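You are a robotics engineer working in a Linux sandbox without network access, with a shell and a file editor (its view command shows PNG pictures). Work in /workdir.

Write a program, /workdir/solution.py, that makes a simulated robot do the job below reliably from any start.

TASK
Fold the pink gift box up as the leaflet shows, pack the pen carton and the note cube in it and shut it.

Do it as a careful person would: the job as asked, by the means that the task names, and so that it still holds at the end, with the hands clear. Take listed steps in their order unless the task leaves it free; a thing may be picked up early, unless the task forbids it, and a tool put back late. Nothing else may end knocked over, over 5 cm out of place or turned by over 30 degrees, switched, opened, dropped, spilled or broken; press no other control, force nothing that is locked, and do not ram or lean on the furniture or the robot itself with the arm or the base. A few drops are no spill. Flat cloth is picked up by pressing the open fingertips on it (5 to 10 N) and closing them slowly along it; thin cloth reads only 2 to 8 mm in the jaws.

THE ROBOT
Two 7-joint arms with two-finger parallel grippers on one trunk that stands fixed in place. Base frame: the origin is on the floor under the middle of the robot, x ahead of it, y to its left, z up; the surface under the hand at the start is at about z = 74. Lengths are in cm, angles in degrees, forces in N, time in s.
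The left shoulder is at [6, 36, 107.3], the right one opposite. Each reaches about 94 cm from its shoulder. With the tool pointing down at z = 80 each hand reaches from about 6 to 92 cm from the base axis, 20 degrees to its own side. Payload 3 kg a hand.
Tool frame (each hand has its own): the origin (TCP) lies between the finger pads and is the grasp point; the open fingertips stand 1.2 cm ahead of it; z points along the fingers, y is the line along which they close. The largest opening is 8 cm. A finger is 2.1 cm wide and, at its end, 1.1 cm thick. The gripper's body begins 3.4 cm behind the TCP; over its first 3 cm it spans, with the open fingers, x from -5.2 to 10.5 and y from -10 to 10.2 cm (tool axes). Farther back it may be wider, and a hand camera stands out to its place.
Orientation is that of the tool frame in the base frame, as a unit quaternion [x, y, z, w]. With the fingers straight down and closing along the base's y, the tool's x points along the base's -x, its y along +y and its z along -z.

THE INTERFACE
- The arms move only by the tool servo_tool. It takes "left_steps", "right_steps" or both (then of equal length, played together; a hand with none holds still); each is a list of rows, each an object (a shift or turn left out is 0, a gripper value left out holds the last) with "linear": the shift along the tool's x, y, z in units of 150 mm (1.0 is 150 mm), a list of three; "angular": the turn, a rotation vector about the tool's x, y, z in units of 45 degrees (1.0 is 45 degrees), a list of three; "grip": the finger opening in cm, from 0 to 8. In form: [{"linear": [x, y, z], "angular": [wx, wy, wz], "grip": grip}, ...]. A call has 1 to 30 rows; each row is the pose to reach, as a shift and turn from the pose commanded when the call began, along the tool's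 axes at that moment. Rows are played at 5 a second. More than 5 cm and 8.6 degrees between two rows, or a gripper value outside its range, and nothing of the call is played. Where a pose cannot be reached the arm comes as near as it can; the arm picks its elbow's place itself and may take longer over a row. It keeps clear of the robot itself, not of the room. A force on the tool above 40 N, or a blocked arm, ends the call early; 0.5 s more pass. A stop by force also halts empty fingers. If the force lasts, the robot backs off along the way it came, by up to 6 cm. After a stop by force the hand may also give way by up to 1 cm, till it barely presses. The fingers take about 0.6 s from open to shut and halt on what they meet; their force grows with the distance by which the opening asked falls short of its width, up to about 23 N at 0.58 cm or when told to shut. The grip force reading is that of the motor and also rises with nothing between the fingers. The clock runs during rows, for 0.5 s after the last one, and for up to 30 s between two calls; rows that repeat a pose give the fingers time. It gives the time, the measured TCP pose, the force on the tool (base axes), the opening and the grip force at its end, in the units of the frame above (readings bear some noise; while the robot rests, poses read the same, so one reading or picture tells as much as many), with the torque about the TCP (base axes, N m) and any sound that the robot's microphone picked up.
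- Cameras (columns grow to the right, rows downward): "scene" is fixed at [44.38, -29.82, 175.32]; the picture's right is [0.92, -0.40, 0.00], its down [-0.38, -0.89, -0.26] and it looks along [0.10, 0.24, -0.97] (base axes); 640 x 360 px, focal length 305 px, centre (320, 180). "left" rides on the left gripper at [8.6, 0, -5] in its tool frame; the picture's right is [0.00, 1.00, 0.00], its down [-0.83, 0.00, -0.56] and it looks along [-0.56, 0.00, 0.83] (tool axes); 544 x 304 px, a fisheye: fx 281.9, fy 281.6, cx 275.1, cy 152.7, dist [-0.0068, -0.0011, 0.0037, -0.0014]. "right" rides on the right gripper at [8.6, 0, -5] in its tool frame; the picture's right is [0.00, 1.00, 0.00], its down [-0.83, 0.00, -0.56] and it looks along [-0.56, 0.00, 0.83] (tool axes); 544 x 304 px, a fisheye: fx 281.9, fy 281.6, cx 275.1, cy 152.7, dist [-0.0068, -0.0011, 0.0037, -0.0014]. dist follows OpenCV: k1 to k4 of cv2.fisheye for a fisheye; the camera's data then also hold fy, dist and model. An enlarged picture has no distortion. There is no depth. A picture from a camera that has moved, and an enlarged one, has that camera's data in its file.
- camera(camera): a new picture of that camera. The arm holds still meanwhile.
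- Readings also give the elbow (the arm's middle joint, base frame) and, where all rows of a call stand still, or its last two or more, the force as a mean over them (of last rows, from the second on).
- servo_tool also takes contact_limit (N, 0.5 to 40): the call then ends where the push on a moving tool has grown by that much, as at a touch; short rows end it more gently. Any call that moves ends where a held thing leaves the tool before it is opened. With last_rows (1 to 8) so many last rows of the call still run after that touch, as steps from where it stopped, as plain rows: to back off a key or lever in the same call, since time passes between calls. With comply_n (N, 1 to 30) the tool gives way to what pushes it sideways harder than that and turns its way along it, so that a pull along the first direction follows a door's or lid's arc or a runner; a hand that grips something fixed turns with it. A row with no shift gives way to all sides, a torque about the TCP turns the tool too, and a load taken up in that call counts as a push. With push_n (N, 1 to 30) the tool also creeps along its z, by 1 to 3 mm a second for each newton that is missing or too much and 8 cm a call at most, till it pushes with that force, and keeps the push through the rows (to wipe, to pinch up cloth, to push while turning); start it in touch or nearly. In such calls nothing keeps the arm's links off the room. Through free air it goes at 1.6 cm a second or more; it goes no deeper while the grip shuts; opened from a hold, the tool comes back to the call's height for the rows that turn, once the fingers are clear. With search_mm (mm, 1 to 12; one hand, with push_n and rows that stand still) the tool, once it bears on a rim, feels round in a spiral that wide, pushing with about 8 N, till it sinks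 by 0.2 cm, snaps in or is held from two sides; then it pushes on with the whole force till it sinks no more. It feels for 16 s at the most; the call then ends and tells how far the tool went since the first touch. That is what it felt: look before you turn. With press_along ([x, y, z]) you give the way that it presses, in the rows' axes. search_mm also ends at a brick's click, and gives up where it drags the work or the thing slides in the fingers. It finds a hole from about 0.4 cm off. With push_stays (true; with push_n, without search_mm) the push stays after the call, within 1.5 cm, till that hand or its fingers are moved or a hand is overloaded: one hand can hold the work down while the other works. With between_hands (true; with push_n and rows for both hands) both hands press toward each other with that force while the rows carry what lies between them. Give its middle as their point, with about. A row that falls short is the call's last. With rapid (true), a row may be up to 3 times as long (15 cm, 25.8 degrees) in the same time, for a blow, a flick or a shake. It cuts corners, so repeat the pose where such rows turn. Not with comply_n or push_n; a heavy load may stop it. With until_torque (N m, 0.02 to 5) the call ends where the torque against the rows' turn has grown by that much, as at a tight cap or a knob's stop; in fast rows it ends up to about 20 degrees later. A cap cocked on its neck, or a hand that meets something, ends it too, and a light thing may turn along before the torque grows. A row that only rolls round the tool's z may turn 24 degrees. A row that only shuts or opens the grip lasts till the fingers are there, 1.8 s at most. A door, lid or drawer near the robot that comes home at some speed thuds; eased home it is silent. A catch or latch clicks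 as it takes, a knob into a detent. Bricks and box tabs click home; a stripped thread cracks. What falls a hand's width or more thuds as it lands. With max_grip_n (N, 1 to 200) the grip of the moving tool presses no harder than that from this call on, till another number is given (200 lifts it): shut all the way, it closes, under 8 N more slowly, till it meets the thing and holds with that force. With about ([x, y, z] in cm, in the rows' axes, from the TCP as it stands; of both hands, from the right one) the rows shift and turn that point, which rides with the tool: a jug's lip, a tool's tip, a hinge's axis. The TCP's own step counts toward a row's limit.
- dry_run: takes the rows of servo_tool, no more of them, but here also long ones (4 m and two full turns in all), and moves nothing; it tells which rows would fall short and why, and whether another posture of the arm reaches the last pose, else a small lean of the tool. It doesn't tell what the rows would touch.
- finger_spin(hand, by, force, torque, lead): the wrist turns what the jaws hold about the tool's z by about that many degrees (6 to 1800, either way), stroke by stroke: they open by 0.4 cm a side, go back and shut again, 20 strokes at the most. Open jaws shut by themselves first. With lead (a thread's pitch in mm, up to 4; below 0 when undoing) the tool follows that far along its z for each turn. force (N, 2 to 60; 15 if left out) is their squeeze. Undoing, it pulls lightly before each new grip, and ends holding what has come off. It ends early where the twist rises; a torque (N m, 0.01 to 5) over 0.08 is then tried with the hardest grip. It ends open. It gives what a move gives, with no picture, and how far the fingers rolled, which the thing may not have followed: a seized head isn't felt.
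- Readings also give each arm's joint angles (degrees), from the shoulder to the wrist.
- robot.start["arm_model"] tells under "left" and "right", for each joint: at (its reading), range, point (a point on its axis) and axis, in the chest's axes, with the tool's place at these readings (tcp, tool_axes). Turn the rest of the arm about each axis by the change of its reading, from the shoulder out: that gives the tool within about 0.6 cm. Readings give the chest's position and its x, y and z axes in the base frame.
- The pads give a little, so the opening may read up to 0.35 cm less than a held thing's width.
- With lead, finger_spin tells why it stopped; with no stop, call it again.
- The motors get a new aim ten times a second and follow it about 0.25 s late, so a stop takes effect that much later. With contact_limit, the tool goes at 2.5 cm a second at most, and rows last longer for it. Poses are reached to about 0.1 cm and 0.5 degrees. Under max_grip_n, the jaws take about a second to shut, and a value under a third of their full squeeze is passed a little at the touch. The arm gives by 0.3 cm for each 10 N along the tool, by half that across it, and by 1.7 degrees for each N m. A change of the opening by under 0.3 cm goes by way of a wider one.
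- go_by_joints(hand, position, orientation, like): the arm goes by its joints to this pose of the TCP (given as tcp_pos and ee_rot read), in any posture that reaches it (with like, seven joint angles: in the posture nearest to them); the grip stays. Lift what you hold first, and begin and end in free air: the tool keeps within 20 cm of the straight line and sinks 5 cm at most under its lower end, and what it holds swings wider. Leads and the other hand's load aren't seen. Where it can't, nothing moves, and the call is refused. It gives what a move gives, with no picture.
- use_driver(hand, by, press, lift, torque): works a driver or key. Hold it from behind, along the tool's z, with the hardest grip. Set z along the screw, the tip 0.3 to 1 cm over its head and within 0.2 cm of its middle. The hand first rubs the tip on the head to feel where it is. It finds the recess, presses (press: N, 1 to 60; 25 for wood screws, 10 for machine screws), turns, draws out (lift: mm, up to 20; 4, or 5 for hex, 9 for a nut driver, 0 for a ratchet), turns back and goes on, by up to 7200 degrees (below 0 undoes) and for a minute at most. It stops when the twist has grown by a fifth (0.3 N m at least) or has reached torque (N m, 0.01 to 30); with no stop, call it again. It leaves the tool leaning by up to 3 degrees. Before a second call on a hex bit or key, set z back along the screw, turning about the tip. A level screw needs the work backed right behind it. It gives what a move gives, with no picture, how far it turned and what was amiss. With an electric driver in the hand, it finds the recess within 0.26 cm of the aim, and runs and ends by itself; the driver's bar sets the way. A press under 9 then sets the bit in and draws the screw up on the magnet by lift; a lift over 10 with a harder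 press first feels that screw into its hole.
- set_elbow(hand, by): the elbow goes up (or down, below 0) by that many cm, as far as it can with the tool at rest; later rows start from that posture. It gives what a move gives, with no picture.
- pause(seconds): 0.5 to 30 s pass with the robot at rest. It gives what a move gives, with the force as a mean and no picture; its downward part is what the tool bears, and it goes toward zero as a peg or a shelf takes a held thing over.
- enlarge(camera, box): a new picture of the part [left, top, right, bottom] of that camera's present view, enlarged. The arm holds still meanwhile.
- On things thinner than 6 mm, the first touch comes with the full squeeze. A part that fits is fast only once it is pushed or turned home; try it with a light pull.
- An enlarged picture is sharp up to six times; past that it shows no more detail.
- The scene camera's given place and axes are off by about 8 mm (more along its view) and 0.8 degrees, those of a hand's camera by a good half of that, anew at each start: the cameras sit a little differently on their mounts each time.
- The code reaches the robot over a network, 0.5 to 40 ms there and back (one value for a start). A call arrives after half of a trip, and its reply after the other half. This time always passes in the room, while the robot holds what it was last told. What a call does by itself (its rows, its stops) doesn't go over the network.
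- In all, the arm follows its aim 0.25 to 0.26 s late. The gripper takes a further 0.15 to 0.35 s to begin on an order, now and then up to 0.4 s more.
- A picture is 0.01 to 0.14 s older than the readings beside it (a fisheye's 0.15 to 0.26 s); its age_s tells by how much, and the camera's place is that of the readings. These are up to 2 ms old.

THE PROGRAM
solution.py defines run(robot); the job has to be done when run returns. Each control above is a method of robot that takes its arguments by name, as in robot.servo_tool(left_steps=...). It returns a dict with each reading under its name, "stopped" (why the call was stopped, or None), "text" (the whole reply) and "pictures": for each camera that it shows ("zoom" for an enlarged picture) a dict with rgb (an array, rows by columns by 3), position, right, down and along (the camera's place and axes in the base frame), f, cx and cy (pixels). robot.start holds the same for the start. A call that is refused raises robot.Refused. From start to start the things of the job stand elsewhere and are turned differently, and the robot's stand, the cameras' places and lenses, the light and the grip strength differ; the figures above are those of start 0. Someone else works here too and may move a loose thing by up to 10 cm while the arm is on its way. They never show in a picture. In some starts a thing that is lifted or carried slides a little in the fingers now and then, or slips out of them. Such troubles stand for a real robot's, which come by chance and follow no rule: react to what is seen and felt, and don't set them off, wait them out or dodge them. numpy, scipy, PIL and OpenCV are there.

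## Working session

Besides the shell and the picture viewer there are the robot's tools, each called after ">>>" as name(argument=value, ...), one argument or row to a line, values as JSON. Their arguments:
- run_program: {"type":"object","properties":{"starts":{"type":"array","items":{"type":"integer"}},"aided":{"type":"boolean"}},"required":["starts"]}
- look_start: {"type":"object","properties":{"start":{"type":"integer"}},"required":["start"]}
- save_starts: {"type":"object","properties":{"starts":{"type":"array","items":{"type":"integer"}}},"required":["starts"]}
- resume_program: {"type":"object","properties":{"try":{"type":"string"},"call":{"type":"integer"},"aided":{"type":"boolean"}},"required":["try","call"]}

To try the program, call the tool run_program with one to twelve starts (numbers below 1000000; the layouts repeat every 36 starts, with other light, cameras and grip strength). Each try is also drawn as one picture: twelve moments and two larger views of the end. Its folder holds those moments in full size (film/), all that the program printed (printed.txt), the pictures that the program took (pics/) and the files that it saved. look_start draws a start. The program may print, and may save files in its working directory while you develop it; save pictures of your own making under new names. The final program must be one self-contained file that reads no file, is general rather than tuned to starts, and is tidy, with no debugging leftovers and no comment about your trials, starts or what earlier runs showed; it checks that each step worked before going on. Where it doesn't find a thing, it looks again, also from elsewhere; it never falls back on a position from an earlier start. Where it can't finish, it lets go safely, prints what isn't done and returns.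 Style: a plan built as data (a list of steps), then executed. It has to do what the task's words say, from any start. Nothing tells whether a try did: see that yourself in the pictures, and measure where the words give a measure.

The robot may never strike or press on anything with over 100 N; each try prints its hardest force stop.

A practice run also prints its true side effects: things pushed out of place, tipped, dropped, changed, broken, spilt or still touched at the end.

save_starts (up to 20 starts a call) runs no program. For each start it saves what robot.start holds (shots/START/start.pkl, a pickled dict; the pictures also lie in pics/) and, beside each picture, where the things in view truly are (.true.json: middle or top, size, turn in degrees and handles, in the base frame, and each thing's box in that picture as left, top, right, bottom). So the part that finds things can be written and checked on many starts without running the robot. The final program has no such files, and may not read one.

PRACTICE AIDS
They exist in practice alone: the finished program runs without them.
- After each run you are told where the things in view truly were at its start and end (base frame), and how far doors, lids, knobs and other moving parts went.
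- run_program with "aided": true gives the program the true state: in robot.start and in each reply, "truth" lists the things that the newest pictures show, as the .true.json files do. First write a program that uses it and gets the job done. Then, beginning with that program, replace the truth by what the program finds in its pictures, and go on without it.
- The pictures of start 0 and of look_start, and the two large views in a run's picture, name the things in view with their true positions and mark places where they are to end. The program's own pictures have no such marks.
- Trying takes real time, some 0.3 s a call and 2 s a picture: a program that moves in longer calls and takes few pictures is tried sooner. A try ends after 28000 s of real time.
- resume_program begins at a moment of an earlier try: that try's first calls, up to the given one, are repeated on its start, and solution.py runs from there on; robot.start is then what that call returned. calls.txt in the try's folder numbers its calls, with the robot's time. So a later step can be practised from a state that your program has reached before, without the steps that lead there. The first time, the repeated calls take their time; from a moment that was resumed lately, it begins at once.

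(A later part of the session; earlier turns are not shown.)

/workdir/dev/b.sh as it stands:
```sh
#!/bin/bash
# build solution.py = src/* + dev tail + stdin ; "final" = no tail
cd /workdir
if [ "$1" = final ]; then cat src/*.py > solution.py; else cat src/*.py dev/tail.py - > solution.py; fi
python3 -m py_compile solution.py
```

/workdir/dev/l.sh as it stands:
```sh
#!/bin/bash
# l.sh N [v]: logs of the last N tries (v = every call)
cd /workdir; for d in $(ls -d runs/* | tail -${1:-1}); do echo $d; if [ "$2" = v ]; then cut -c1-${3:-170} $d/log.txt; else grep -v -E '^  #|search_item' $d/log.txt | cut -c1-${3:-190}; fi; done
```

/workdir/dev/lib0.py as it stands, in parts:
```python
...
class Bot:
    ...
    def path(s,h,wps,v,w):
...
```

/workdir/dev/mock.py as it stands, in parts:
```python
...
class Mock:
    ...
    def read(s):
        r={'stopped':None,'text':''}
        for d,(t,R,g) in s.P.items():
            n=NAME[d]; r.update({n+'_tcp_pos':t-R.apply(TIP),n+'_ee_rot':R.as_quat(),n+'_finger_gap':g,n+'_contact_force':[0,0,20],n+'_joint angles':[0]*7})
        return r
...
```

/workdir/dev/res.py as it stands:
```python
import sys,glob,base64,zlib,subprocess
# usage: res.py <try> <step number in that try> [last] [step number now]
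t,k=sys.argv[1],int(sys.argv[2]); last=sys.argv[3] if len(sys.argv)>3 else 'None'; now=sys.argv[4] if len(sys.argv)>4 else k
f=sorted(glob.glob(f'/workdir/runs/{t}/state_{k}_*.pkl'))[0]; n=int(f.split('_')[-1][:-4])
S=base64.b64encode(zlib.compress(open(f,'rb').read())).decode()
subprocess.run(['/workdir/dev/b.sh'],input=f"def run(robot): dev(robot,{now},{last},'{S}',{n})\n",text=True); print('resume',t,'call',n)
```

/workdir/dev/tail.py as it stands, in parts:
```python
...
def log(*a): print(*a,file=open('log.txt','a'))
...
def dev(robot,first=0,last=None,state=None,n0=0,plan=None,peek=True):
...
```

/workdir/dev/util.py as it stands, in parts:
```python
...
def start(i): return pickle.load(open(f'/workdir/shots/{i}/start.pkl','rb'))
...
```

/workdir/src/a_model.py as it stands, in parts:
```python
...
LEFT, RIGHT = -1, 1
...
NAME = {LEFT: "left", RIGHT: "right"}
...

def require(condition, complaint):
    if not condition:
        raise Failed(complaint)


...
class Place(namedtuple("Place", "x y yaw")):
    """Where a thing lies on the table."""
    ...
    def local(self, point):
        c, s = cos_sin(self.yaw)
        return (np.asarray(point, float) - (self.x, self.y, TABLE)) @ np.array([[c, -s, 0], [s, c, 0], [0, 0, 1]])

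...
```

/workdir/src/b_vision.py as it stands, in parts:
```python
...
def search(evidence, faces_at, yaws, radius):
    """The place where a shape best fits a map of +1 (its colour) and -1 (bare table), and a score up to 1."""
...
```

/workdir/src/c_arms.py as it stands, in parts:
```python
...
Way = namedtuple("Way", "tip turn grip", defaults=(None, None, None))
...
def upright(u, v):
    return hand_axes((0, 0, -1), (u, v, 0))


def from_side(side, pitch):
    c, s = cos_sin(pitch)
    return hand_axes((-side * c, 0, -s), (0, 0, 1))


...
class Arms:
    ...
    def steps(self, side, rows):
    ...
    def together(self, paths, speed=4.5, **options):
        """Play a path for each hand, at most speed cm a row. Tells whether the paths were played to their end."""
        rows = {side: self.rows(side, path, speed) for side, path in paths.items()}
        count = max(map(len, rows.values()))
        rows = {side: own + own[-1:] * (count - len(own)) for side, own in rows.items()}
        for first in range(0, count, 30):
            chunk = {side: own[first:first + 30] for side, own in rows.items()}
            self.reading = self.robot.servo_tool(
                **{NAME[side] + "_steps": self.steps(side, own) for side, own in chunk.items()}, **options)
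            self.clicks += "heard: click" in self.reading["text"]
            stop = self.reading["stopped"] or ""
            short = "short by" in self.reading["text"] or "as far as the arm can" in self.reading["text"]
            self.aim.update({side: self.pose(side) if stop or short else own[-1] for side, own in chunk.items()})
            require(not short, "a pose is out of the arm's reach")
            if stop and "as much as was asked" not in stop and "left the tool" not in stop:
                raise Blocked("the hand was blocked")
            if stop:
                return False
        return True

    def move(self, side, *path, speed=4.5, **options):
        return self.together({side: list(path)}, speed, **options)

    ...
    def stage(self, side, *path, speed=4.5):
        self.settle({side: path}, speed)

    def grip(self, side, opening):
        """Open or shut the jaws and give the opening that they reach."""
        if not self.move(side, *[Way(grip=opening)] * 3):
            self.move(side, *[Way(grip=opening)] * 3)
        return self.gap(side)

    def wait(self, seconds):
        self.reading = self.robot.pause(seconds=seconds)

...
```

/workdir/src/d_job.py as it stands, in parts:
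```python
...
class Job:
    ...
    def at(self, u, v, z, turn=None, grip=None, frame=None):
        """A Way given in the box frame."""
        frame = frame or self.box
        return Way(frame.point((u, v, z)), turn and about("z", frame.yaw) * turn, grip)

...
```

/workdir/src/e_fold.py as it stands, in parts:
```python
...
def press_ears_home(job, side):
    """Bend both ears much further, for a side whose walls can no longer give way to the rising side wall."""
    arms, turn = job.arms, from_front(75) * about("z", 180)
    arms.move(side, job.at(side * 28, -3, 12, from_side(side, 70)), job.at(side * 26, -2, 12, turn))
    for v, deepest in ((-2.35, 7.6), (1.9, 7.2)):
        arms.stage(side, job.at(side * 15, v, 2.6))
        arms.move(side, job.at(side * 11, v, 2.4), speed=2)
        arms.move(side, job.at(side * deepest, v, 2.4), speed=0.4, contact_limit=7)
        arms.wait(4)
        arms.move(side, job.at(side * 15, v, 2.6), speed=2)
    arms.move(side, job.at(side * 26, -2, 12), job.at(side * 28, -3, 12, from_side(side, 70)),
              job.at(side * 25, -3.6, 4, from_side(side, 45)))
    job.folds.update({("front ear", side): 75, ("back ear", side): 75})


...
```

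```bash
cd /workdir; cat > /tmp/x.txt <<'E'
import re
def run(robot):
    job=dev(robot,0,0,peek=False); arms=job.arms; job.box=Place(48.6,5.9,-90)
    log(robot.start['left_joint angles'],robot.start['right_joint angles'],robot.start['left_tcp_pos'])
    out=[]
    def probe(side,path,speed=.5):
        rows=arms.rows(side,path[:1],30)[-1:]
        rows=arms.rows(side,path[:1],30)[::3]+rows
        a,b=path[0].tip,path[1].tip; n=30-len(rows)
        rows+=[Way(a+(b-a)*k/n,path[0].turn) for k in range(1,n+1)]
        t=robot.dry_run(**{NAME[side]+'_steps':arms.steps(side,rows)})['text']
        m=re.search(r'row (\d+): ([^;]*); short by ([\d.]+)',t)
        if not m: return None,t[:100]
        k=int(m[1])-1; d=(b-a)/np.linalg.norm(b-a)
        return rows[k].tip-d*float(m[3]),m[2][-9:]
    arms.move(RIGHT,job.at(16,-2,3),job.at(25,-2,30))
    arms.grip(LEFT,4); arms.move(LEFT,job.at(-7,-7,12),job.at(-10,-7,32))
    for r1 in ((-1,0),(0,-1),(0,1)):
        arms.stage(LEFT,job.at(-10,0,32,upright(*r1)))
        for r2 in ((1,0),(0,-1),(0,1)):
            arms.stage(RIGHT,job.at(25,0,32,upright(*r2)))
            o=[]
            for v,z in ((0,32),(8,32),(-8,32),(14,32),(0,22),(0,42)):
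                p,w=probe(RIGHT,[job.at(22,v,z,upright(*r2)),job.at(-10,v,z)])
                o.append(f"{job.box.local(p)[0]+10:.1f}{'' if w=='other arm' else w}" if p is not None else w)
            log(r1,r2,o,np.round(arms.reading['left_joint angles']),np.round(arms.reading['right_joint angles']))
E
dev/b.sh < /tmp/x.txt
```

```text
(no output)
```

>>> resume_program(
  try="064_start30",
  call=201,
)

```text
start 30: the program ran to its end; ended at 431 s after 69 calls; force stops 0; side effects: none; picture: runs/065_start30/film.png
truly, at the start (base frame, cm): pink gift box middle [39.9, 9.7, 74.1], turned -99.0 degrees; pen carton middle [51.0, 39.9, 74.8], turned 87.0 degrees; pink gift box inside top [40.3, 9.6, 74.3], turned -99.0 degrees; note cube middle [50.2, -28.3, 75.2], turned -79.0 degrees; pink gift box left inner wall middle [42.7, 28.2, 74.1], turned to 0.0 degrees (shut 90.0, open 0.0); pink gift box left wall top middle [42.2, 25.2, 74.1], turned to 0.0 degrees (shut 90.0, open 0.0); pink gift box right lid wing middle [55.4, -3.5, 74.1], turned to 0.0 degrees (shut 90.0, open 0.0); pink gift box left back ear middle [50.1, 20.4, 74.1], turned to 0.0 degrees (shut 90.0, open 0.0); pink gift box left outer wall middle [41.8, 22.2, 74.1], turned to -0.0 degrees (shut 90.0, open 0.0); pink gift box right back ear middle [46.5, -3.5, 74.1], turned to 0.0 degrees (shut 90.0, open 0.0); pink gift box left lid wing middle [58.6, 17.7, 74.1], turned to 0.0 degrees (shut 90.0, open 0.0); pink gift box left front ear middle [33.3, 22.9, 74.1], turned to -0.0 degrees (shut 90.0, open 0.0); pink gift box right inner wall middle [37.1, -8.8, 74.1], turned to 0.0 degrees (shut 90.0, open 0.0); pink gift box right wall top middle [37.6,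 -5.8, 74.1], turned to 0.0 degrees (shut 90.0, open 0.0); pink gift box right outer wall middle [38.0, -2.8, 74.1], turned to -0.0 degrees (shut 90.0, open 0.0); pink gift box lid middle [56.9, 7.1, 74.1], turned to -0.0 degrees (shut 90.0, open 0.0)
truly, at the end (base frame, cm): pink gift box middle [48.6, 6.0, 74.1], turned -90.0 degrees; pen carton middle [50.6, 44.5, 74.8], turned 0.0 degrees; pink gift box inside top [49.0, 6.0, 74.3], turned -90.0 degrees; note cube middle [50.3, -33.1, 75.2], turned -90.0 degrees; pink gift box tuck flap middle [53.8, 6.0, 93.5], turned to 1.4 degrees (shut 90.0, open 0.0); pink gift box left lid wing middle [54.2, 16.7, 85.5], turned to -0.5 degrees (shut 90.0, open 0.0); pink gift box lid middle [54.2, 6.0, 85.4], turned to 0.7 degrees (shut 90.0, open 0.0); pink gift box right lid wing middle [54.1, -4.7, 85.5], turned to 0.7 degrees (shut 90.0, open 0.0); pink gift box left wall top middle [48.6, 15.5, 79.7], turned to 80.6 degrees (shut 90.0, open 0.0); pink gift box left inner wall middle [48.6, 15.1, 77.1], turned to 98.6 degrees (shut 90.0, open 0.0); pink gift box left outer wall middle [48.6, 15.8, 76.9], turned to 89.6 degrees (shut 90.0, open 0.0); pink gift box left front ear middle [45.2, 15.5, 76.9], turned to 89.5 degrees (shut 90.0, open 0.0); pink gift box back wall middle [54.4, 6.0, 76.9], turned to 91.3 degrees (shut 90.0, open 0.0); pink gift box front wall middle [42.6, 6.0, 76.9], turned to 88.0 degrees (shut 90.0, open 0.0); pink gift box right inner wall middle [48.6, -12.8, 74.2], turned to 0.2 degrees (shut 90.0, open 0.0); pink gift box right front ear middle [44.8, -4.9, 76.8], turned to 58.1 degrees (shut 90.0, open 0.0)
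truly, parts that move: pink gift box left inner wall turns from 90 (shut) to 0 (open) degrees: 0 at the start, 0 to 111.2 on the way, 98.6 at the end; pink gift box left wall top turns from 90 (shut) to 0 (open) degrees: 0 at the start, 0 to 98 on the way, 80.6 at the end; pink gift box right lid wing turns from 90 (shut) to 0 (open) degrees: 0 at the start, 0 to 0.8 on the way, 0.7 at the end; pink gift box left back ear turns from 90 (shut) to 0 (open) degrees: 0 at the start, 0 to 0 on the way, 0 at the end; pink gift box left outer wall turns from 90 (shut) to 0 (open) degrees: -0 at the start, -0 to 90 on the way, 89.6 at the end; pink gift box right back ear turns from 90 (shut) to 0 (open) degrees: 0 at the start, -1.8 to 97.2 on the way, 54.9 at the end; pink gift box left lid wing turns from 90 (shut) to 0 (open) degrees: 0 at the start, -0.6 to 0 on the way, -0.5 at the end; pink gift box left front ear turns from 90 (shut) to 0 (open) degrees: -0 at the start, -0 to 89.6 on the way, 89.5 at the end
```

```bash
cd /workdir; dev/l.sh 1 n 260
```

```text
runs/065_start30
== END 0 0 
[19.7, 21.1, 16.4, 149.0, 46.1, 3.4, -101.4] [53.2, 27.4, -17.4, 139.5, -32.4, 2.9, 71.1] [42.55, 13.24, 77.64]
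(-1, 0) (1, 0) ['10.2', '9.3shoulder)', '14.9', '9.1', '10.2', '14.4'] [17 -13 8 134 2 59 -67] [59 -18 -35 135 -12 61 -59]
(-1, 0) (0, -1) ['12.4', '9.3shoulder)', '14.9', '9.2', '10.2', '15.7'] [17 -13 8 134 2 59 -67] [45 -16 -23 135 -7 60 27]
(-1, 0) (0, 1) ['12.6', '9.3shoulder)', '15.0', '9.2', '10.2', '15.4'] [17 -13 8 134 2 59 -67] [73 -23 -48 134 -19 63 -144]
(0, -1) (1, 0) ['11.4', '10.0shoulder)', '15.6', '9.2', '15.7', '14.9'] [8 -14 16 133 5 60 21] [59 -19 -35 135 -12 61 -59]
(0, -1) (0, -1) ['11.4', '10.0shoulder)', '15.6', '9.2', '15.7', '15.7'] [8 -14 16 133 5 60 21] [46 -17 -23 135 -8 60 27]
(0, -1) (0, 1) ['12.1', '9.2shoulder)', '15.6', '9.2', '16.0', '15.4'] [8 -14 16 133 5 60 21] [74 -24 -48 135 -20 63 -143]
(0, 1) (1, 0) ['12.6', '9.2shoulder)', '14.7', '9.2', '15.6', '13.9'] [26 -13 -1 133 0 60 -155] [58 -18 -34 135 -12 61 -59]
(0, 1) (0, -1) ['12.6', '9.2shoulder)', '14.7', '9.2', '15.6', '16.0'] [26 -13 -1 133 0 60 -155] [45 -16 -22 135 -7 60 27]
(0, 1) (0, 1) ['12.6', '9.2shoulder)', '14.6', '9.2', '15.6', '15.6'] [26 -13 -1 133 0 60 -155] [73 -23 -47 134 -18 63 -144]
```

```bash
cd /workdir; python3 - <<'E'
p='src/e_fold.py'; s=open(p).read()
s=s.replace("((-2.35, 7.6), (1.9, 7.2))","((-2.6, 9.8), (1.9, 7.2))")
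s=s.replace("""        arms.move(side, job.at(side * deepest, v, 2.4), speed=0.4, contact_limit=7)
""","""        with suppress(OutOfReach):
            arms.move(side, job.at(side * deepest, v, 2.4), speed=0.4, contact_limit=7)
""")
open(p,'w').write(s)
p='src/a_model.py'; s=open(p).read()
s=s.replace('''def require(''','''class OutOfReach(Failed):
    """An arm could not follow its path to the end."""


def require(''')
open(p,'w').write(s)
p='src/c_arms.py'; s=open(p).read()
s=s.replace('''            require(not short, "a pose is out of the arm's reach")
''','''            if short:
                raise OutOfReach("a pose is out of the arm's reach")
''')
open(p,'w').write(s)
E
python3 dev/res.py 064_start30 19
```

```text
resume 064_start30 call 197
```

>>> resume_program(
  try="064_start30",
  call=197,
  aided=true,
)

```text
start 30: the program ran to its end; ended at 463 s after 45 calls; force stops 0; side effects: desk set front is still touched; picture: runs/066_start30/film.png
truly, at the start (base frame, cm): pink gift box middle [39.9, 9.7, 74.1], turned -99.0 degrees; pen carton middle [51.0, 39.9, 74.8], turned 87.0 degrees; pink gift box inside top [40.3, 9.6, 74.3], turned -99.0 degrees; note cube middle [50.2, -28.3, 75.2], turned -79.0 degrees; pink gift box left inner wall middle [42.7, 28.2, 74.1], turned to 0.0 degrees (shut 90.0, open 0.0); pink gift box left wall top middle [42.2, 25.2, 74.1], turned to 0.0 degrees (shut 90.0, open 0.0); pink gift box right lid wing middle [55.4, -3.5, 74.1], turned to 0.0 degrees (shut 90.0, open 0.0); pink gift box left back ear middle [50.1, 20.4, 74.1], turned to 0.0 degrees (shut 90.0, open 0.0); pink gift box left outer wall middle [41.8, 22.2, 74.1], turned to -0.0 degrees (shut 90.0, open 0.0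); pink gift box right back ear middle [46.5, -3.5, 74.1], turned to 0.0 degrees (shut 90.0, open 0.0); pink gift box left lid wing middle [58.6, 17.7, 74.1], turned to 0.0 degrees (shut 90.0, open 0.0); pink gift box left front ear middle [33.3, 22.9, 74.1], turned to -0.0 degrees (shut 90.0, open 0.0); pink gift box right inner wall middle [37.1, -8.8, 74.1], turned to 0.0 degrees (shut 90.0, open 0.0); pink gift box right wall top middle [37.6, -5.8, 74.1], turned to 0.0 degrees (shut 90.0, open 0.0); pink gift box right outer wall middle [38.0, -2.8, 74.1], turned to -0.0 degrees (shut 90.0, open 0.0); pink gift box lid middle [56.9, 7.1, 74.1], turned to -0.0 degrees (shut 90.0, open 0.0)
truly, at the end (base frame, cm): pink gift box middle [48.7, 5.9, 74.2], turned -90.0 degrees; pen carton middle [50.6, 44.5, 74.8], turned 0.0 degrees; note cube middle [50.3, -33.1, 75.2], turned -90.0 degrees; pink gift box right front ear middle [45.3, -4.0, 76.9], turned to 81.1 degrees (shut 90.0, open 0.0); pink gift box left front ear middle [45.3, 15.4, 76.9], turned to 89.5 degrees (shut 90.0, open 0.0); pink gift box right outer wall middle [48.7, -6.7, 74.5], turned to 5.7 degrees (shut 90.0, open 0.0); pink gift box right back ear middle [52.5, -4.7, 77.2], turned to 66.2 degrees (shut 90.0, open 0.0); pink gift box left inner wall middle [48.7, 15.0, 77.1], turned to 98.6 degrees (shut 90.0, open 0.0); pink gift box right wall top middle [48.7, -9.7, 75.0], turned to 31.1 degrees (shut 90.0, open 0.0); pink gift box left outer wall middle [48.7, 15.7, 77.0], turned to 89.5 degrees (shut 90.0, open 0.0); pink gift box left wall top middle [48.6, 15.4, 79.8], turned to 80.6 degrees (shut 90.0, open 0.0); pink gift box front wall middle [42.7, 5.9, 76.9], turned to 88.8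 degrees (shut 90.0, open 0.0); pink gift box right inner wall middle [48.6, -12.1, 76.8], turned to 0.8 degrees (shut 90.0, open 0.0); pink gift box left back ear middle [52.3, 15.4, 77.2], turned to 89.5 degrees (shut 90.0, open 0.0); pink gift box back wall middle [54.9, 5.9, 77.1], turned to 83.6 degrees (shut 90.0, open 0.0); pink gift box right lid wing middle [55.6, -4.8, 85.7], turned to 0.8 degrees (shut 90.0, open 0.0)
truly, parts that move: pink gift box left inner wall turns from 90 (shut) to 0 (open) degrees: 0 at the start, 0 to 111.2 on the way, 98.6 at the end; pink gift box left wall top turns from 90 (shut) to 0 (open) degrees: 0 at the start, 0 to 98 on the way, 80.6 at the end; pink gift box right lid wing turns from 90 (shut) to 0 (open) degrees: 0 at the start, 0 to 0.9 on the way, 0.8 at the end; pink gift box left back ear turns from 90 (shut) to 0 (open) degrees: 0 at the start, 0 to 89.5 on the way, 89.5 at the end; pink gift box left outer wall turns from 90 (shut) to 0 (open) degrees: -0 at the start, -0 to 90 on the way, 89.5 at the end; pink gift box right back ear turns from 90 (shut) to 0 (open) degrees: 0 at the start, -1.8 to 136.2 on the way, 66.2 at the end; pink gift box left lid wing turns from 90 (shut) to 0 (open) degrees: 0 at the start, -0.6 to 0 on the way, -0.5 at the end; pink gift box left front ear turns from 90 (shut) to 0 (open) degrees: -0 at the start, -0 to 89.6 on the way, 89.5 at the end
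FAILED lock the right side the tabs do not click home
```

```bash
cd /workdir; dev/l.sh 1 v 260
```

```text
runs/066_start30
== 19 press the right ears home after call 197 t=0 box(48.6, 6.0, -90.0, 0) bw=91 fw=88 lfe=90 liw=99 low=90 lwt=81 l=1 rbe=55 rfe=57
  #199 [lF[-1 -2 12]] r(25.9,-1.8,12.3) g0.0 
  #200 [lF[0 -1 12]] r(14.9,-2.5,2.9) g0.0 
  #201 [lF[-1 -2 11]] r(11.1,-2.6,2.4) g0.0 rfe=112
  #202 [lF[0 0 11]] r(9.8,-2.6,2.4) g0.0 rfe=142
  #204 [lF[0 -2 11]] r(14.9,-2.6,2.5) g0.0 rfe=81
  #205 [lF[1 1 9]] r(15.0,2.0,2.5) g0.0 
  #206 [lF[0 -1 11]] r(11.0,1.8,2.4) g0.0 box(48.7, 6.0, -89.0, 0) rbe=98
  #207 [lF[0 -2 11]] r(7.2,1.9,2.3) g0.0 rbe=136
  #209 [lF[0 3 7]] r(15.0,1.8,2.6) g0.0 box(48.7, 6.0, -90.0, 0) rbe=63
  #210 [lF[1 1 9]] r(25.0,-3.6,4.0) g0.0 
== 20 raise the right side after call 210 t=398.3 box(48.6, 5.9, -90.0, 0) bw=91 fw=88 lfe=90 liw=99 low=90 lwt=81 l=1 rbe=63 rfe=81
  #212 l(-7.0,-6.1,2.4) g0.22 box(48.6, 5.8, -90.0, 2) 
  #213 l(-7.0,-4.6,6.5) g0.22 box(49.1, 5.8, -90.0, 17) 
  #214 r(24.0,-3.6,1.1) g0.0 
  #215 r(21.0,-3.5,1.1) g0.0 
  #216 l(-7.1,-6.1,2.5) F[0 0 4] g0.22 box(48.6, 5.9, -90.0, 2) riw=6 row=6 rwt=7
  #217 [lF[-1 -2 9]] r(23.8,-3.0,9.0) g0.0 box(48.6, 5.9, -90.0, 3) bw=84 rbe=66 riw=-1 row=4 rwt=31
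== 21 fold the right inner wall over after call 217 t=412.1 box(48.6, 5.9, -90.0, 3) bw=84 fw=88 lfe=90 liw=99 low=90 lwt=81 l=1 rbe=66 rfe=81 riw=-1 row=4 rwt=31
  #219 [lF[0 -1 10]] r(27.9,-1.9,12.1) g4.54 
  #220 [lF[1 -1 9]] r(26.9,-0.9,11.1) g4.54 
  #221 [lF[1 -4 13]] r(14.5,-1.1,10.2) g4.54 box(48.6, 5.9, -90.0, 2) riw=1 row=6
  #222 l(-7.1,-6.0,2.5) F[0 -2 10] g0.22 box(48.6, 5.9, -90.0, 0) 
  #223 [lF[0 -1 10]] r(8.9,-1.1,6.7) g4.54 
== 22 lock the right side after call 223 t=425.9 box(48.6, 5.9, -90.0, 0) bw=84 fw=88 lfe=90 liw=99 low=90 lwt=81 rbe=66 rfe=81 riw=1 rlw=1 row=6 rwt=31
  #225 [lF[0 -2 8]] r(8.6,-1.1,2.5) g4.54 
  #226 [lF[0 -2 10]] r(8.9,-1.1,2.6) g2.94 
  #227 [lF[1 -1 10]] r(8.8,-1.0,1.4) g2.94 rfe=83
  #228 [lF[-2 -4 9]] r(9.4,-1.0,1.4) F[4 0 -1] g0.21 rfe=90
  #229 [lF[-2 -3 12]] r(9.4,-1.0,1.3) F[2 -1 7] g0.32 
  #230 [lF[-1 -1 7]] r(9.4,-1.0,1.3) g2.96 box(48.7, 5.9, -90.0, 1) rfe=81
  #231 [lF[0 -2 10]] r(8.9,-1.0,1.4) g2.96 
  #232 [lF[-2 0 7]] r(9.4,-1.0,1.4) F[4 0 2] g0.24 rfe=90
  #233 [lF[-2 -1 9]] r(9.3,-1.0,1.1) F[2 0 4] g0.35 box(48.7, 5.9, -90.0, 0) rfe=92
  #234 [lF[0 0 7]] r(9.3,-1.0,1.1) g3.02 box(48.7, 5.9, -90.0, 1) rfe=81
  #235 [lF[0 -2 9]] r(8.9,-1.0,1.4) g3.02 
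  #236 [lF[-2 -1 9]] r(9.4,-1.0,1.4) F[4 -1 1] g0.24 rfe=90
  #237 [lF[-2 1 9]] r(9.4,-1.0,1.3) F[2 1 10] g0.3 box(48.7, 5.9, -90.0, 0) 
  #238 [lF[0 1 6]] r(9.4,-1.0,1.4) g2.97 box(48.7, 5.9, -90.0, 1) rfe=81
  #239 [lF[2 -1 6]] r(8.9,-1.1,1.4) g2.97 
  #240 [lF[-1 -2 9]] r(9.4,-1.0,1.4) F[4 0 0] g0.21 rfe=90
  #241 [lF[0 -1 11]] r(9.3,-1.0,1.1) F[2 0 6] g0.34 box(48.7, 5.9, -90.0, 0) rfe=92
  #242 [lF[-1 -3 9]] r(9.4,-1.0,1.2) g3.03 box(48.7, 5.9, -90.0, 1) rfe=81
FAILED 22 lock the right side Failed('the tabs do not click home') 
```

```bash
cd /workdir; python3 - <<'E'
p='src/e_fold.py'; s=open(p).read()
old=s[s.index("    for v, deepest in ((-2.6, 9.8), (1.9, 7.2)):"):s.index('    job.folds.update({("front ear", side): 75')]
new='''    for v, z, deepest, leaving in ((-2.6, 2.4, 9.8, (15, 2.6)), (1.9, 3.0, 7.0, (7.4, 7))):
        arms.stage(side, job.at(side * 15, v, z))
        arms.move(side, job.at(side * 11, v, z), speed=2)
        with suppress(OutOfReach):
            arms.move(side, job.at(side * deepest, v, z), speed=0.4, contact_limit=7)
        arms.wait(4)
        arms.move(side, job.at(side * leaving[0], v, leaving[1]), speed=1)
    arms.move(side, job.at(side * 26, -2, 12), job.at(side * 28, -3, 12, from_side(side, 70)),
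              job.at(side * 25, -3.6, 4, from_side(side, 45)))
'''
s=s.replace(old,new)
open(p,'w').write(s)
E
python3 dev/res.py 064_start30 19
```

```text
resume 064_start30 call 197
```

>>> resume_program(
  try="064_start30",
  call=197,
  aided=true,
)

```text
start 30: the program ran to its end; ended at 520 s after 74 calls; force stops 1, the hardest at 40 N; side effects: desk set front is still touched; desk set flap is still touched; picture: runs/067_start30/film.png
truly, at the start (base frame, cm): pink gift box middle [39.9, 9.7, 74.1], turned -99.0 degrees; pen carton middle [51.0, 39.9, 74.8], turned 87.0 degrees; pink gift box inside top [40.3, 9.6, 74.3], turned -99.0 degrees; note cube middle [50.2, -28.3, 75.2], turned -79.0 degrees; pink gift box left inner wall middle [42.7, 28.2, 74.1], turned to 0.0 degrees (shut 90.0, open 0.0); pink gift box left wall top middle [42.2, 25.2, 74.1], turned to 0.0 degrees (shut 90.0, open 0.0); pink gift box right lid wing middle [55.4, -3.5, 74.1], turned to 0.0 degrees (shut 90.0, open 0.0); pink gift box left back ear middle [50.1, 20.4, 74.1], turned to 0.0 degrees (shut 90.0, open 0.0); pink gift box left outer wall middle [41.8, 22.2, 74.1], turned to -0.0 degrees (shut 90.0, open 0.0); pink gift box right back ear middle [46.5, -3.5, 74.1], turned to 0.0 degrees (shut 90.0, open 0.0); pink gift box left lid wing middle [58.6, 17.7, 74.1], turned to 0.0 degrees (shut 90.0, open 0.0); pink gift box left front ear middle [33.3, 22.9, 74.1], turned to -0.0 degrees (shut 90.0, open 0.0); pink gift box right inner wall middle [37.1, -8.8, 74.1], turned to 0.0 degrees (shut 90.0, open 0.0); pink gift box right wall top middle [37.6, -5.8, 74.1], turned to 0.0 degrees (shut 90.0, open 0.0); pink gift box right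 outer wall middle [38.0, -2.8, 74.1], turned to -0.0 degrees (shut 90.0, open 0.0); pink gift box lid middle [56.9, 7.1, 74.1], turned to -0.0 degrees (shut 90.0, open 0.0)
truly, at the end (base frame, cm): pink gift box middle [48.6, 5.7, 74.2], turned -90.0 degrees; pen carton middle [50.6, 44.5, 74.8], turned 0.0 degrees; pink gift box inside top [49.0, 5.7, 74.3], turned -90.0 degrees; note cube middle [50.3, -33.1, 75.2], turned -90.0 degrees; pink gift box front wall middle [42.6, 5.7, 76.9], turned to 88.1 degrees (shut 90.0, open 0.0); pink gift box tuck flap middle [55.5, 5.7, 93.5], turned to 1.2 degrees (shut 90.0, open 0.0); pink gift box right front ear middle [45.2, -3.8, 76.9], turned to 89.5 degrees (shut 90.0, open 0.0); pink gift box lid middle [55.1, 5.7, 85.4], turned to 0.2 degrees (shut 90.0, open 0.0); pink gift box left lid wing middle [53.1, 14.1, 85.6], turned to 98.4 degrees (shut 90.0, open 0.0); pink gift box right inner wall middle [48.6, -3.4, 77.1], turned to 98.0 degrees (shut 90.0, open 0.0); pink gift box right wall top middle [48.6, -3.8, 79.7], turned to 81.2 degrees (shut 90.0, open 0.0); pink gift box right outer wall middle [48.6, -4.1, 76.9], turned to 89.5 degrees (shut 90.0, open 0.0); pink gift box left front ear middle [45.2, 15.2, 76.9], turned to 89.5 degrees (shut 90.0, open 0.0); pink gift box back wall middle [54.6, 5.7, 76.9], turned to 86.7 degrees (shut 90.0, open 0.0); pink gift box left inner wall middle [48.6, 14.9, 77.1], turned to 98.5 degrees (shut 90.0, open 0.0); pink gift box left wall top middle [48.6, 15.3, 79.7], turned to 80.6 degrees (shut 90.0, open 0.0)
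truly, parts that move: pink gift box left inner wall turns from 90 (shut) to 0 (open) degrees: 0 at the start, 0 to 98.6 on the way, 98.5 at the end; pink gift box left wall top turns from 90 (shut) to 0 (open) degrees: 0 at the start, 0 to 80.6 on the way, 80.6 at the end; pink gift box right lid wing turns from 90 (shut) to 0 (open) degrees: 0 at the start, 0 to 172 on the way, 84.7 at the end; pink gift box left back ear turns from 90 (shut) to 0 (open) degrees: 0 at the start, 0 to 89.5 on the way, 89.5 at the end; pink gift box left outer wall turns from 90 (shut) to 0 (open) degrees: -0 at the start, -0 to 89.6 on the way, 89.5 at the end; pink gift box right back ear turns from 90 (shut) to 0 (open) degrees: 0 at the start, 0 to 136.6 on the way, 89.5 at the end; pink gift box left lid wing turns from 90 (shut) to 0 (open) degrees: 0 at the start, -0.5 to 172 on the way, 98.4 at the end; pink gift box left front ear turns from 90 (shut) to 0 (open) degrees: -0 at the start, -0 to 89.5 on the way, 89.5 at the end
FAILED fold the tuck flap the hand was blocked
```

```bash
cd /workdir; dev/l.sh 1 v 260
```

```text
runs/067_start30
== 19 press the right ears home after call 197 t=0 box(48.6, 6.0, -90.0, 0) bw=91 fw=88 lbe=90 lfe=90 liw=99 low=90 lwt=81 l=1 rfe=57
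  #199 [lF[-1 -1 12]] r(25.9,-1.9,12.3) g0.0 
  #200 [lF[1 -1 12]] r(14.8,-2.6,2.7) g0.0 rbe=55
  #201 [lF[0 -1 10]] r(11.2,-2.6,2.4) F[2 2 0] g0.0 rfe=108
  #202 [lF[0 -1 12]] r(9.8,-2.5,2.4) g0.0 rfe=141
  #204 [lF[1 0 10]] r(15.1,-2.6,2.5) g0.0 rfe=80
  #205 [lF[1 -2 11]] r(15.0,1.9,3.0) g0.0 
  #206 [lF[2 3 7]] r(11.0,1.9,3.0) F[0 -1 2] g0.0 box(48.7, 6.0, -89.0, 0) rbe=85
  #207 [lF[-1 -2 12]] r(7.1,2.0,2.9) F[4 -1 0] g0.0 rbe=136
  #209 [lF[0 -1 11]] r(7.4,1.9,7.0) g0.0 box(48.7, 6.0, -90.0, 0) rbe=79
  #210 [lF[1 -2 13]] r(25.1,-3.5,4.0) g0.0 
== 20 raise the right side after call 210 t=399.5 box(48.6, 6.0, -90.0, 0) bw=91 fw=88 lbe=90 lfe=90 liw=99 low=90 lwt=81 rfe=80
  #212 l(-7.0,-6.1,2.5) g0.22 box(48.6, 5.8, -90.0, 3) 
  #213 l(-7.0,-4.5,6.5) g0.22 box(49.1, 5.8, -90.0, 17) 
  #214 r(24.0,-3.5,1.1) g0.0 
  #215 r(21.0,-3.5,1.1) g0.0 
  #216 l(-7.1,-6.1,2.5) F[0 -1 8] g0.22 box(48.7, 5.9, -90.0, 3) riw=4 row=8 rwt=5
  #217 [lF[0 0 8]] r(23.9,-3.0,8.9) g0.0 box(48.6, 5.9, -90.0, 2) bw=88 riw=1 row=36 rwt=1
== 21 fold the right inner wall over after call 217 t=413.3 box(48.6, 5.9, -90.0, 2) bw=88 fw=87 lbe=90 lfe=90 liw=99 low=90 lwt=81 l=1 rfe=81 riw=1 row=36 rwt=1
  #219 [lF[-2 0 9]] r(28.0,-2.0,12.0) g4.54 
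  #220 [lF[0 -1 10]] r(26.9,-0.9,10.9) g4.54 
  #221 [lF[-1 -2 12]] r(14.5,-1.1,10.3) g4.53 rbe=88 rfe=88 riw=5 row=80 rwt=6
  #222 l(-7.1,-6.0,2.5) F[-1 -4 10] g0.22 box(48.6, 5.8, -90.0, 0) 
  #223 [lF[2 -3 10]] r(8.9,-1.1,6.9) g4.58 rbe=90 rfe=90 riw=12 row=90 rwt=66
== 22 lock the right side after call 223 t=427.1 box(48.6, 5.8, -90.0, 0) fw=88 lbe=90 lfe=90 liw=98 low=90 lwt=81 rbe=90 rfe=90 riw=12 rlw=1 row=90 rwt=66
  #225 [lF[0 -1 7]] r(8.7,-1.1,2.6) F[-2 0 1] g4.58 riw=38 rwt=99
  #226 [lF[2 -2 9]] r(8.8,-1.1,2.6) g3.02 box(48.6, 5.8, -91.0, 0) riw=50
  #227 [lF[2 -2 10]] r(8.9,-1.1,1.6) g3.02 box(48.6, 5.8, -90.0, 0) riw=58
  #228 [lF[-2 2 4]] r(9.5,-1.0,1.7) F[3 0 7] g0.88 riw=108 rwt=73
! #229 [lF[-5 -2 9]] r(9.5,-1.0,1.3) F[2 0 7] g0.96 J[  6  35  27 128 -38  25  64] heard: click, click riw=100 rwt=81
  #230 [lF[-2 -6 15]] r(9.5,-1.0,1.3) g3.05 riw=98
  #231 [lF[-1 -2 11]] r(24.0,-5.2,14.1) g3.05 
== 23 fold the right wing after call 231 t=443.6 box(48.6, 5.8, -90.0, 0) bw=87 fw=88 lbe=90 lfe=90 liw=99 low=90 lwt=81 l=1 rfe=90 riw=98 rlw=1 rwt=81
  #233 [lF[1 -1 9]] r(22.1,9.9,12.9) g5.56 
  #234 [lF[0 0 9]] r(18.9,12.1,11.5) g5.56 
  #235 [lF[0 0 8]] r(12.8,12.2,11.5) g5.56 
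  #236 [lF[1 1 10]] r(6.7,6.1,13.1) g5.57 box(48.9, 5.9, -89.0, 3) fw=91 l=-4 rlw=133
  #237 [lF[0 1 9]] r(6.6,6.2,13.0) F[3 -2 0] g0.48 box(48.8, 5.9, -90.0, 0) fw=88 l=0 rlw=172
  #239 [lF[-2 1 8]] r(15.7,5.1,16.0) g4.98 bw=90 rlw=99
  #240 [lF[0 0 9]] r(24.7,0.0,20.0) g4.98 
== 24 let go of the box after call 240 t=464.3 box(48.7, 5.9, -90.0, 0) bw=90 fw=88 lbe=90 lfe=90 liw=98 low=90 lwt=81 rfe=90 riw=98 row=90 rwt=81
  #242 l(-7.1,-6.0,2.4) g0.23 
  #243 l(-7.1,-6.0,2.4) g3.93 
  #244 l(-7.0,-6.1,8.0) g3.93 
  #245 l(-21.9,-11.9,19.9) g3.93 
  #246 l(-26.9,-4.9,24.1) g7.97 r(26.8,-4.9,24.0) g7.97 
  #247 r(26.8,-4.9,24.0) g7.97 
    fit_box [48.6 5.9 -90.2] err [0 0 -0.2] share 0.95 {'front': 86, 'back': 88, 'lid': 2}
== 25 hold the box with the right hand after call 249 t=476.9 box(48.6, 5.9, -90.0, 0) fw=88 liw=98 low=90 lwt=81 riw=98 rlw=99 row=90 rwt=81 tf=1
  #251 r(2.7,-6.4,7.8) g3.99 
  #252 r(2.5,-5.9,2.6) g3.99 box(48.6, 5.7, -89.0, 0) rlw=90
  #253 r(2.5,-5.9,2.6) g0.22 box(48.8, 5.7, -90.0, 1) 
  #254 r(2.5,-5.8,2.8) g0.22 
  #255 r(2.5,-5.9,2.8) g0.22 
  #256 r(2.5,-5.9,2.7) g0.22 box(48.6, 5.7, -90.0, 0) 
  #257 r(2.5,-5.8,2.6) F[0 -2 7] g0.27 
    fit_box [48.7 5.8 -89.9] err [0 0 0.1] share 0.64 {'back': 88, 'lid': 2}
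== 26 fold the left wing after call 258 t=489.4 box(48.7, 5.8, -90.0, 0) bw=90 fw=88 liw=98 low=90 lwt=81 riw=98 rlw=90 row=90 rwt=81 tf=1
  #260 l(-22.0,9.9,12.9) g5.54 [rF[0 -3 8]] 
  #261 l(-18.7,12.1,11.4) g5.54 [rF[3 -1 6]] 
  #262 l(-13.0,12.1,11.5) g5.54 [rF[0 0 6]] 
  #263 l(-6.9,6.3,12.8) g5.56 [rF[3 2 8]] box(48.8, 5.6, -91.0, 2) fw=90 llw=128 l=-4 rlw=85
  #264 l(-7.0,6.3,12.9) F[-2 -2 0] g0.42 [rF[2 0 6]] box(48.7, 5.6, -90.0, 1) bw=85 llw=172 l=3
  #266 l(-16.1,5.1,15.9) g5.05 [rF[2 0 7]] bw=87 llw=98 l=0
  #267 l(-25.0,0.1,20.0) g5.05 [rF[-3 0 3]] 
== 27 fold the tuck flap after call 267 t=510.6 box(48.6, 5.8, -90.0, 1) bw=87 fw=89 liw=98 llw=98 low=90 lwt=81 riw=98 rlw=85 row=90 rwt=81 tf=1
  #269 l(-2.9,6.7,23.4) g5.05 [rF[1 0 7]] 
  #270 l(-3.0,6.8,23.4) g5.05 [rF[1 1 7]] 
! #271 l(-3.4,6.5,17.7) F[0 0 3] g5.05 J[ 15  12  12 128  10  37 -71] stopped in row 4 (left hand): the force on the tool passed its limit at 40 N (the readings are from after the stop); the commanded pose is now the mea box(48.6, 5.7, -90.0, 0) 
FAILED 27 fold the tuck flap Blocked('the hand was blocked') 
```

```bash
cd /workdir; for r in 043 051 052; do awk '/^def run/,0' runs/$r*/solution.py | head -14 | cut -c1-200; done; grep -n "^def flap" -A12 runs/052*/solution.py | cut -c1-240 | head -50; grep -h -m8 "tip=" runs/043*/log.txt | cut -c1-150
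```

```text
def run(robot):
    b=Bot(robot); b.cam('scene'); b.setbox([54.7,2.2,0],-90); sg=-1; W,A=hands(sg)
    flap2(b)
    p=cup(b,sg,112,100,1.2,3.3,u=-4)
    b.go(left=[b.pose((-4,10,27),wall(100,sg)),(p[0]+b.B.apply([0,3.5,5]),p[1],p[2]+.8)]); b.J(W)
    b.go(left=[(p[0]+b.B.apply([0,1.5,2]),p[1]),(None,)],v=1); b.angles()
    b.go(left=[p,(None,)],v=.7); b.angles()
    for seg in (((112,105,1.8,3.3),(112,115,2.5,3.2)),((112,130,3,3.1),(112,145,3,3)),((112,160,3,3),(112,172,3,3))):
        b.go(left=[cup(b,sg,*x,u=-4) for x in seg]+[(None,)],v=1); b.angles()
    b.go(left=[(None,None,0)]*5); b.angles(); b.cam('scene')
def run(robot):
    b=Bot(robot); b.setbox([43.4,9.8,0],-91); sg=-1; W,A=hands(sg); S=side(sg,35)
    b.go(left=[b.pose((sg*6.9,5,13),S,g=5)]*3+[b.pose((sg*16,5,16),S),b.pose((-28,6,24),side(-1,70)),b.pose((-30,4,26),D)],v=2); b.jump('left',b.pose((-32,4,26),D),HOME['left'])
    p=b.B.inv().apply(b.cmd['right'][0]-b.c); R=b.B.inv()*b.cmd['right'][1]; log(p)
    b.setbox([50,2,0],-90); b.go(right=[b.pose(p+[0,0,.1],R,off=(0,0,0)),b.pose(p+[0,0,-.3],R,off=(0,0,0))],v=1.5); b.cam('scene'); b.angles(); b.setbox()
    flap2(b)
    b.go(left=[b.pose((-28,4,24),vert((-1,0)))])
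    b.go(right=[b.rel('right',(0,0,0),g=4)]*4+[b.rel('right',(.5,-.3,7)),b.pose((6,-13,16),vert((1,0))),b.pose((30,-8,20),D)],v=3); b.jump('right',b.pose((32,0,22),D),HOME['right']); b.cam('scene'); b
    pack(b); b.setbox()
    b.go(right=[b.pose((0,-16,14),R0:=D),b.pose((2,-18,14),vert((1,0))),b.pose((0,-16,12),front(35))],v=3,say=False)
    b.go(left=[b.pose((-22,12,28),vert((-1,.5)),g=0)],say=False)
    close2(b)
def run(robot):
    b=Bot(robot); b.setbox([49.8,2.1,0],-90); b.cam('scene'); b.angles()
    h='right'; pick(b,h,'note cube',0,1.4,7.6,90,12); R=D*Ry(-12)
    b.go(right=[b.pose((22,-4,14),R),b.pose((0,-2,10),R)],v=3); b.cam('scene'); b.angles()
    b.go(right=[b.pose((0,2.7,6),R),(None,)],v=3); sync(b,h); b.go(right=[b.pose((0,2.9,2),R),(None,)],v=.7); b.cam('scene'); b.angles()
    b.go(right=[(None,None,6.5)]*4+[b.pose((0,1.8,7),R),b.pose((0,-6,12),R)],v=3); b.cam('scene'); b.angles(); log(b.T['note cube'])
    b.go(right=[b.pose((0,-16,14),R0:=D),b.pose((2,-18,14),vert((1,0))),b.pose((0,-16,12),front(35))],v=3,say=False); b.cam('scene'); b.angles()
    b.go(left=[b.pose((-22,12,28),vert((-1,.5)),g=0)],say=False)
    close3(b)
358:def flapfold(b,sg=-1):
359-    W,A=hands(sg); f=lambda *a,**k: fgrip(b,sg,*a,u=0,**k)
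360-    b.jump(W,b.pose((sg*22,4,28),D),HOME[W]); b.go(**{W:[b.pose((sg*14,8,28),vert((sg,0)),g=7),f(57,-12,r=8,g=7),f(57,-12,r=1.4)]}); b.J(W); b.angles()
361-    b.go(**{W:[f(57,-12,r=1.4,g=0)]*6}); b.cam(W); b.angles()
362-    for seg in (((62,-4),(68,4),(74,12),(80,20),(85,28),(88,34)),((88,40),(88,48),(88,55)),((88,62),(88,68)),((88,72),(88,76),(88,80))):
363-        b.go(**{W:[f(*x) for x in seg]+[(None,)]}); b.angles()
364-    b.J(W); b.note(b.r.pause(seconds=3))
365-    b.go(**{W:[f(88,65),f(88,50),f(88,45,g=4),(None,),(None,),f(88,45,r=9)]},v=2); b.cam(W); b.angles()
366-HOME={'left':[10,20,0,125,0,40,10],'right':[-10,20,0,125,0,40,-10]}
367-def cup(b,sg,phi,th,a,c,u=0):
368-    H=np.array([6.3,5.63]); d=np.array([-cs(phi)[0],cs(phi)[1]]); n=np.array([d[1],-d[0]]); f=np.array([-cs(phi-th)[0],cs(phi-th)[1]]); m=np.array([f[1],-f[0]])
369-    C=H+11.45*d; Bk=C-a*d+.15*n; Fr=C+c*f+.15*m; y=Bk-Fr; t=np.degrees(np.arctan2(y[1],y[0])); M=(Bk+Fr)/2
370-    return b.pose((u,M[0],M[1]),wall(90-t,sg),g=np.linalg.norm(y))
--
388:def flap2(b,sg=-1):
389-    W,A=hands(sg); f=lambda *a,**k: fgrip(b,sg,*a,**k); an=lambda **k: anch(b,sg,88,u=2.5,lean=15,**k)
390-    b.jump(A,b.pose((-sg*26,-8,22),D),HOME[A])
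391-    b.go(**{A:[b.pose((-sg*12,-14,18),vert((-sg,0)),g=3),an(r=9),an(r=4.5)]},v=3); b.go(**{A:[an(r=4.5,g=0)]*5+[an(r=4.5,dz=-.4)]*2})
392-    b.jump(W,b.pose((sg*24,4,28),D),HOME[W]); b.go(**{W:[b.pose((sg*16,10,28),vert((sg,0)),g=7),f(60,-14,r=8,g=7),f(60,-14)]}); b.J(W)
393-    b.go(**{W:[f(60,-14,g=0)]*6}); b.cam('scene'); b.angles()
394-    for seg in (((55,-10),(50,-5),(45,0)),((40,6),(35,12),(30,18)),((26,24),(22,30),(20,35))):
395-        b.go(**{W:[f(*x) for x in seg]+[(None,)]}); b.angles()
396-    b.J(W); b.note(b.r.pause(seconds=2)); b.cam('scene')
397-    b.go(**{W:[f(35,30),f(50,25),f(65,25),f(78,35),f(78,35),f(58,25),f(58,25,g=5),(None,),(None,),f(58,25,r=9)]},v=2); b.cam(W); b.angles()
398:def flap3(b,sg,hv=6.2,hold=1):
399-    W,A=hands(sg); V=vert((sg,0)); S=side(-sg,35); g=3.8
400-    def O(v,z,g=g): return b.pose((sg*1,v+hv-6.2+1.1+g/2,z),V,g=g)
401-    b.go(**{W:[b.pose((sg*10,-8,26),V,g=g),b.pose((sg*3,11,26),V),O(8,20.3)]}); b.J(W)
402-    for seg in (((6.5,20.3),(5.6,20.3),(4.7,20)),((4,19.5),(3.4,18.85),(2.6,18.1)),((2,17.23),(2.05,16.3),(2.15,15.3)),((2.2,14.5),(2.2,13.8))):
403-        b.go(**{W:[O(*x) for x in seg]+[(None,)]},v=.7); b.angles()
404-    b.go(**{W:[b.pose((sg*1,hv+.2-x/2 if x>1 else hv-.15,13.8),V,g=x) for x in (3.2,2.6,2,1.4,0,0,0,0,0)]}); b.angles()
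405-    b.note(b.r.pause(seconds=hold)); b.angles()
406-def lidpush(b,phi,r,lean=15,u=0,d=0):
407-    c,s=cs(phi); H=np.array([np.interp(phi,(95,115),(5.9,6.45)),5.63]); P=H+r*np.array([-c,s])+(.15+d)*np.array([s,c]); cl,sl=cs(lean)
408-    x=np.array([cl,-sl]); z=np.array([-sl,-cl]); T=P+1.05*x*np.clip((phi-lean)/4,-1,1)+z*np.interp(phi,(90-lean-8,90-lean+5),(0,.9))
409-    return b.pose((u,T[0],T[1]),away(lean))
410:def flappush(b,phi,th,c0=3.8,p=35,d=0):
411-    c,s=cs(phi); cf,sf=cs(phi-th); C=np.array([5.9-11.45*c,5.63+11.45*s]); P=C+c0*np.array([-cf,sf])+(.15+d)*np.array([sf,cf]); cp,sp=cs(p)
412-    T=P-1.05*np.array([sp,cp])*np.clip((th-phi-(90-p))/5,-1,1)
413-    return b.pose((0,T[0],T[1]),front(p))
414-def close2(b,F='right',B='left'):
415-    S=front(35)
416-    b.go(**{F:[b.pose((0,-12,8),S,g=4),b.pose((0,-7.5,6.2),S),b.pose((0,-6.2,5.8),S)]},v=2); b.J(F)
417-    p=lidpush(b,128,11.45,d=1)
418-    b.go(**{B:[(p[0]+[0,0,9],p[1],0),p]}); b.J(B); b.cam('scene'); b.angles()
419-    for seg in (((120,11.45),(110,11.45),(100,11.45),(90,11.45)),((80,11.45),(72,11),(66,9.5),(60,8)),((55,6.5),(50,5.5),(46,5))):
420-        b.go(**{B:[lidpush(b,*x) for x in seg]+[(None,)]},v=1); b.angles()
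421-    b.go(**{F:[b.pose((0,-7.5,6.5),S),b.pose((0,-11,9),S),b.pose((0,-11,14),S),flappush(b,46,50,d=.5)]},v=2); b.cam(F); b.angles()
422-    for seg in (((44,58),(42,66),(40,74)),((38,82),(36,90),(35,98)),((33,104),(29,106,3.6),(25,106,3.4)),((21,106,3.1),(17,104,2.5))):
--
#3 r tip=[ 2.2  -6.16  3.47] e=0.14 F=[-0.2 -0.3  0.5] g=3.05
#4 r tip=[ 2.21 -6.15  3.46] e=0.40 F=[ 0.5 -0.9  5.7] g=0.29
#6 l tip=[-3.91 12.32 17.02] e=0.22 F=[-0.4  0.1  0.3] g=6.93
#7 l tip=[-4.   12.28 17.01] e=0.22 F=[ 0.3 -1.6  0.7] g=0.23
#9 l tip=[-4.03 14.42 15.29] e=0.19 F=[-0.3 -2.1  2.3] g=0.23
#10 l tip=[-4.05 15.88 12.9 ] e=0.22 F=[ 1.2 -0.5  2.4] g=0.23
#11 l tip=[-4.1  16.2  11.53] e=0.88 F=[-1.4 -2.7 15.6] g=0.23
#13 l tip=[-4.14  8.59 23.42] e=0.18 F=[0.4 1.4 0.5] g=5.03
```

```bash
cd /workdir; ls runs/067*/pics/*.png | tail -8; python3 - <<'E'
import cv2,glob
f=sorted(glob.glob('/workdir/runs/067*/pics/*left.png'))[-1]; g=sorted(glob.glob('/workdir/runs/067*/pics/*scene.png'))[-2]
a=cv2.resize(cv2.imread(f),None,fx=1.6,fy=1.6); b=cv2.resize(cv2.imread(g)[40:200,120:300],None,fx=3.04,fy=3.04,interpolation=cv2.INTER_CUBIC)
import numpy as np
h=min(a.shape[0],b.shape[0]); cv2.imwrite('/tmp/m.png',np.hstack([a[:h],b[:h]])); print(f,g)
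E
```

```text
runs/067_start30/pics/273_scene.png
runs/067_start30/pics/282_scene.png
runs/067_start30/pics/289_left.png
runs/067_start30/pics/290_right.png
runs/067_start30/pics/291_scene.png
runs/067_start30/pics/299_left.png
runs/067_start30/pics/300_scene.png
runs/067_start30/pics/309_scene.png
/workdir/runs/067_start30/pics/299_left.png /workdir/runs/067_start30/pics/300_scene.png
```

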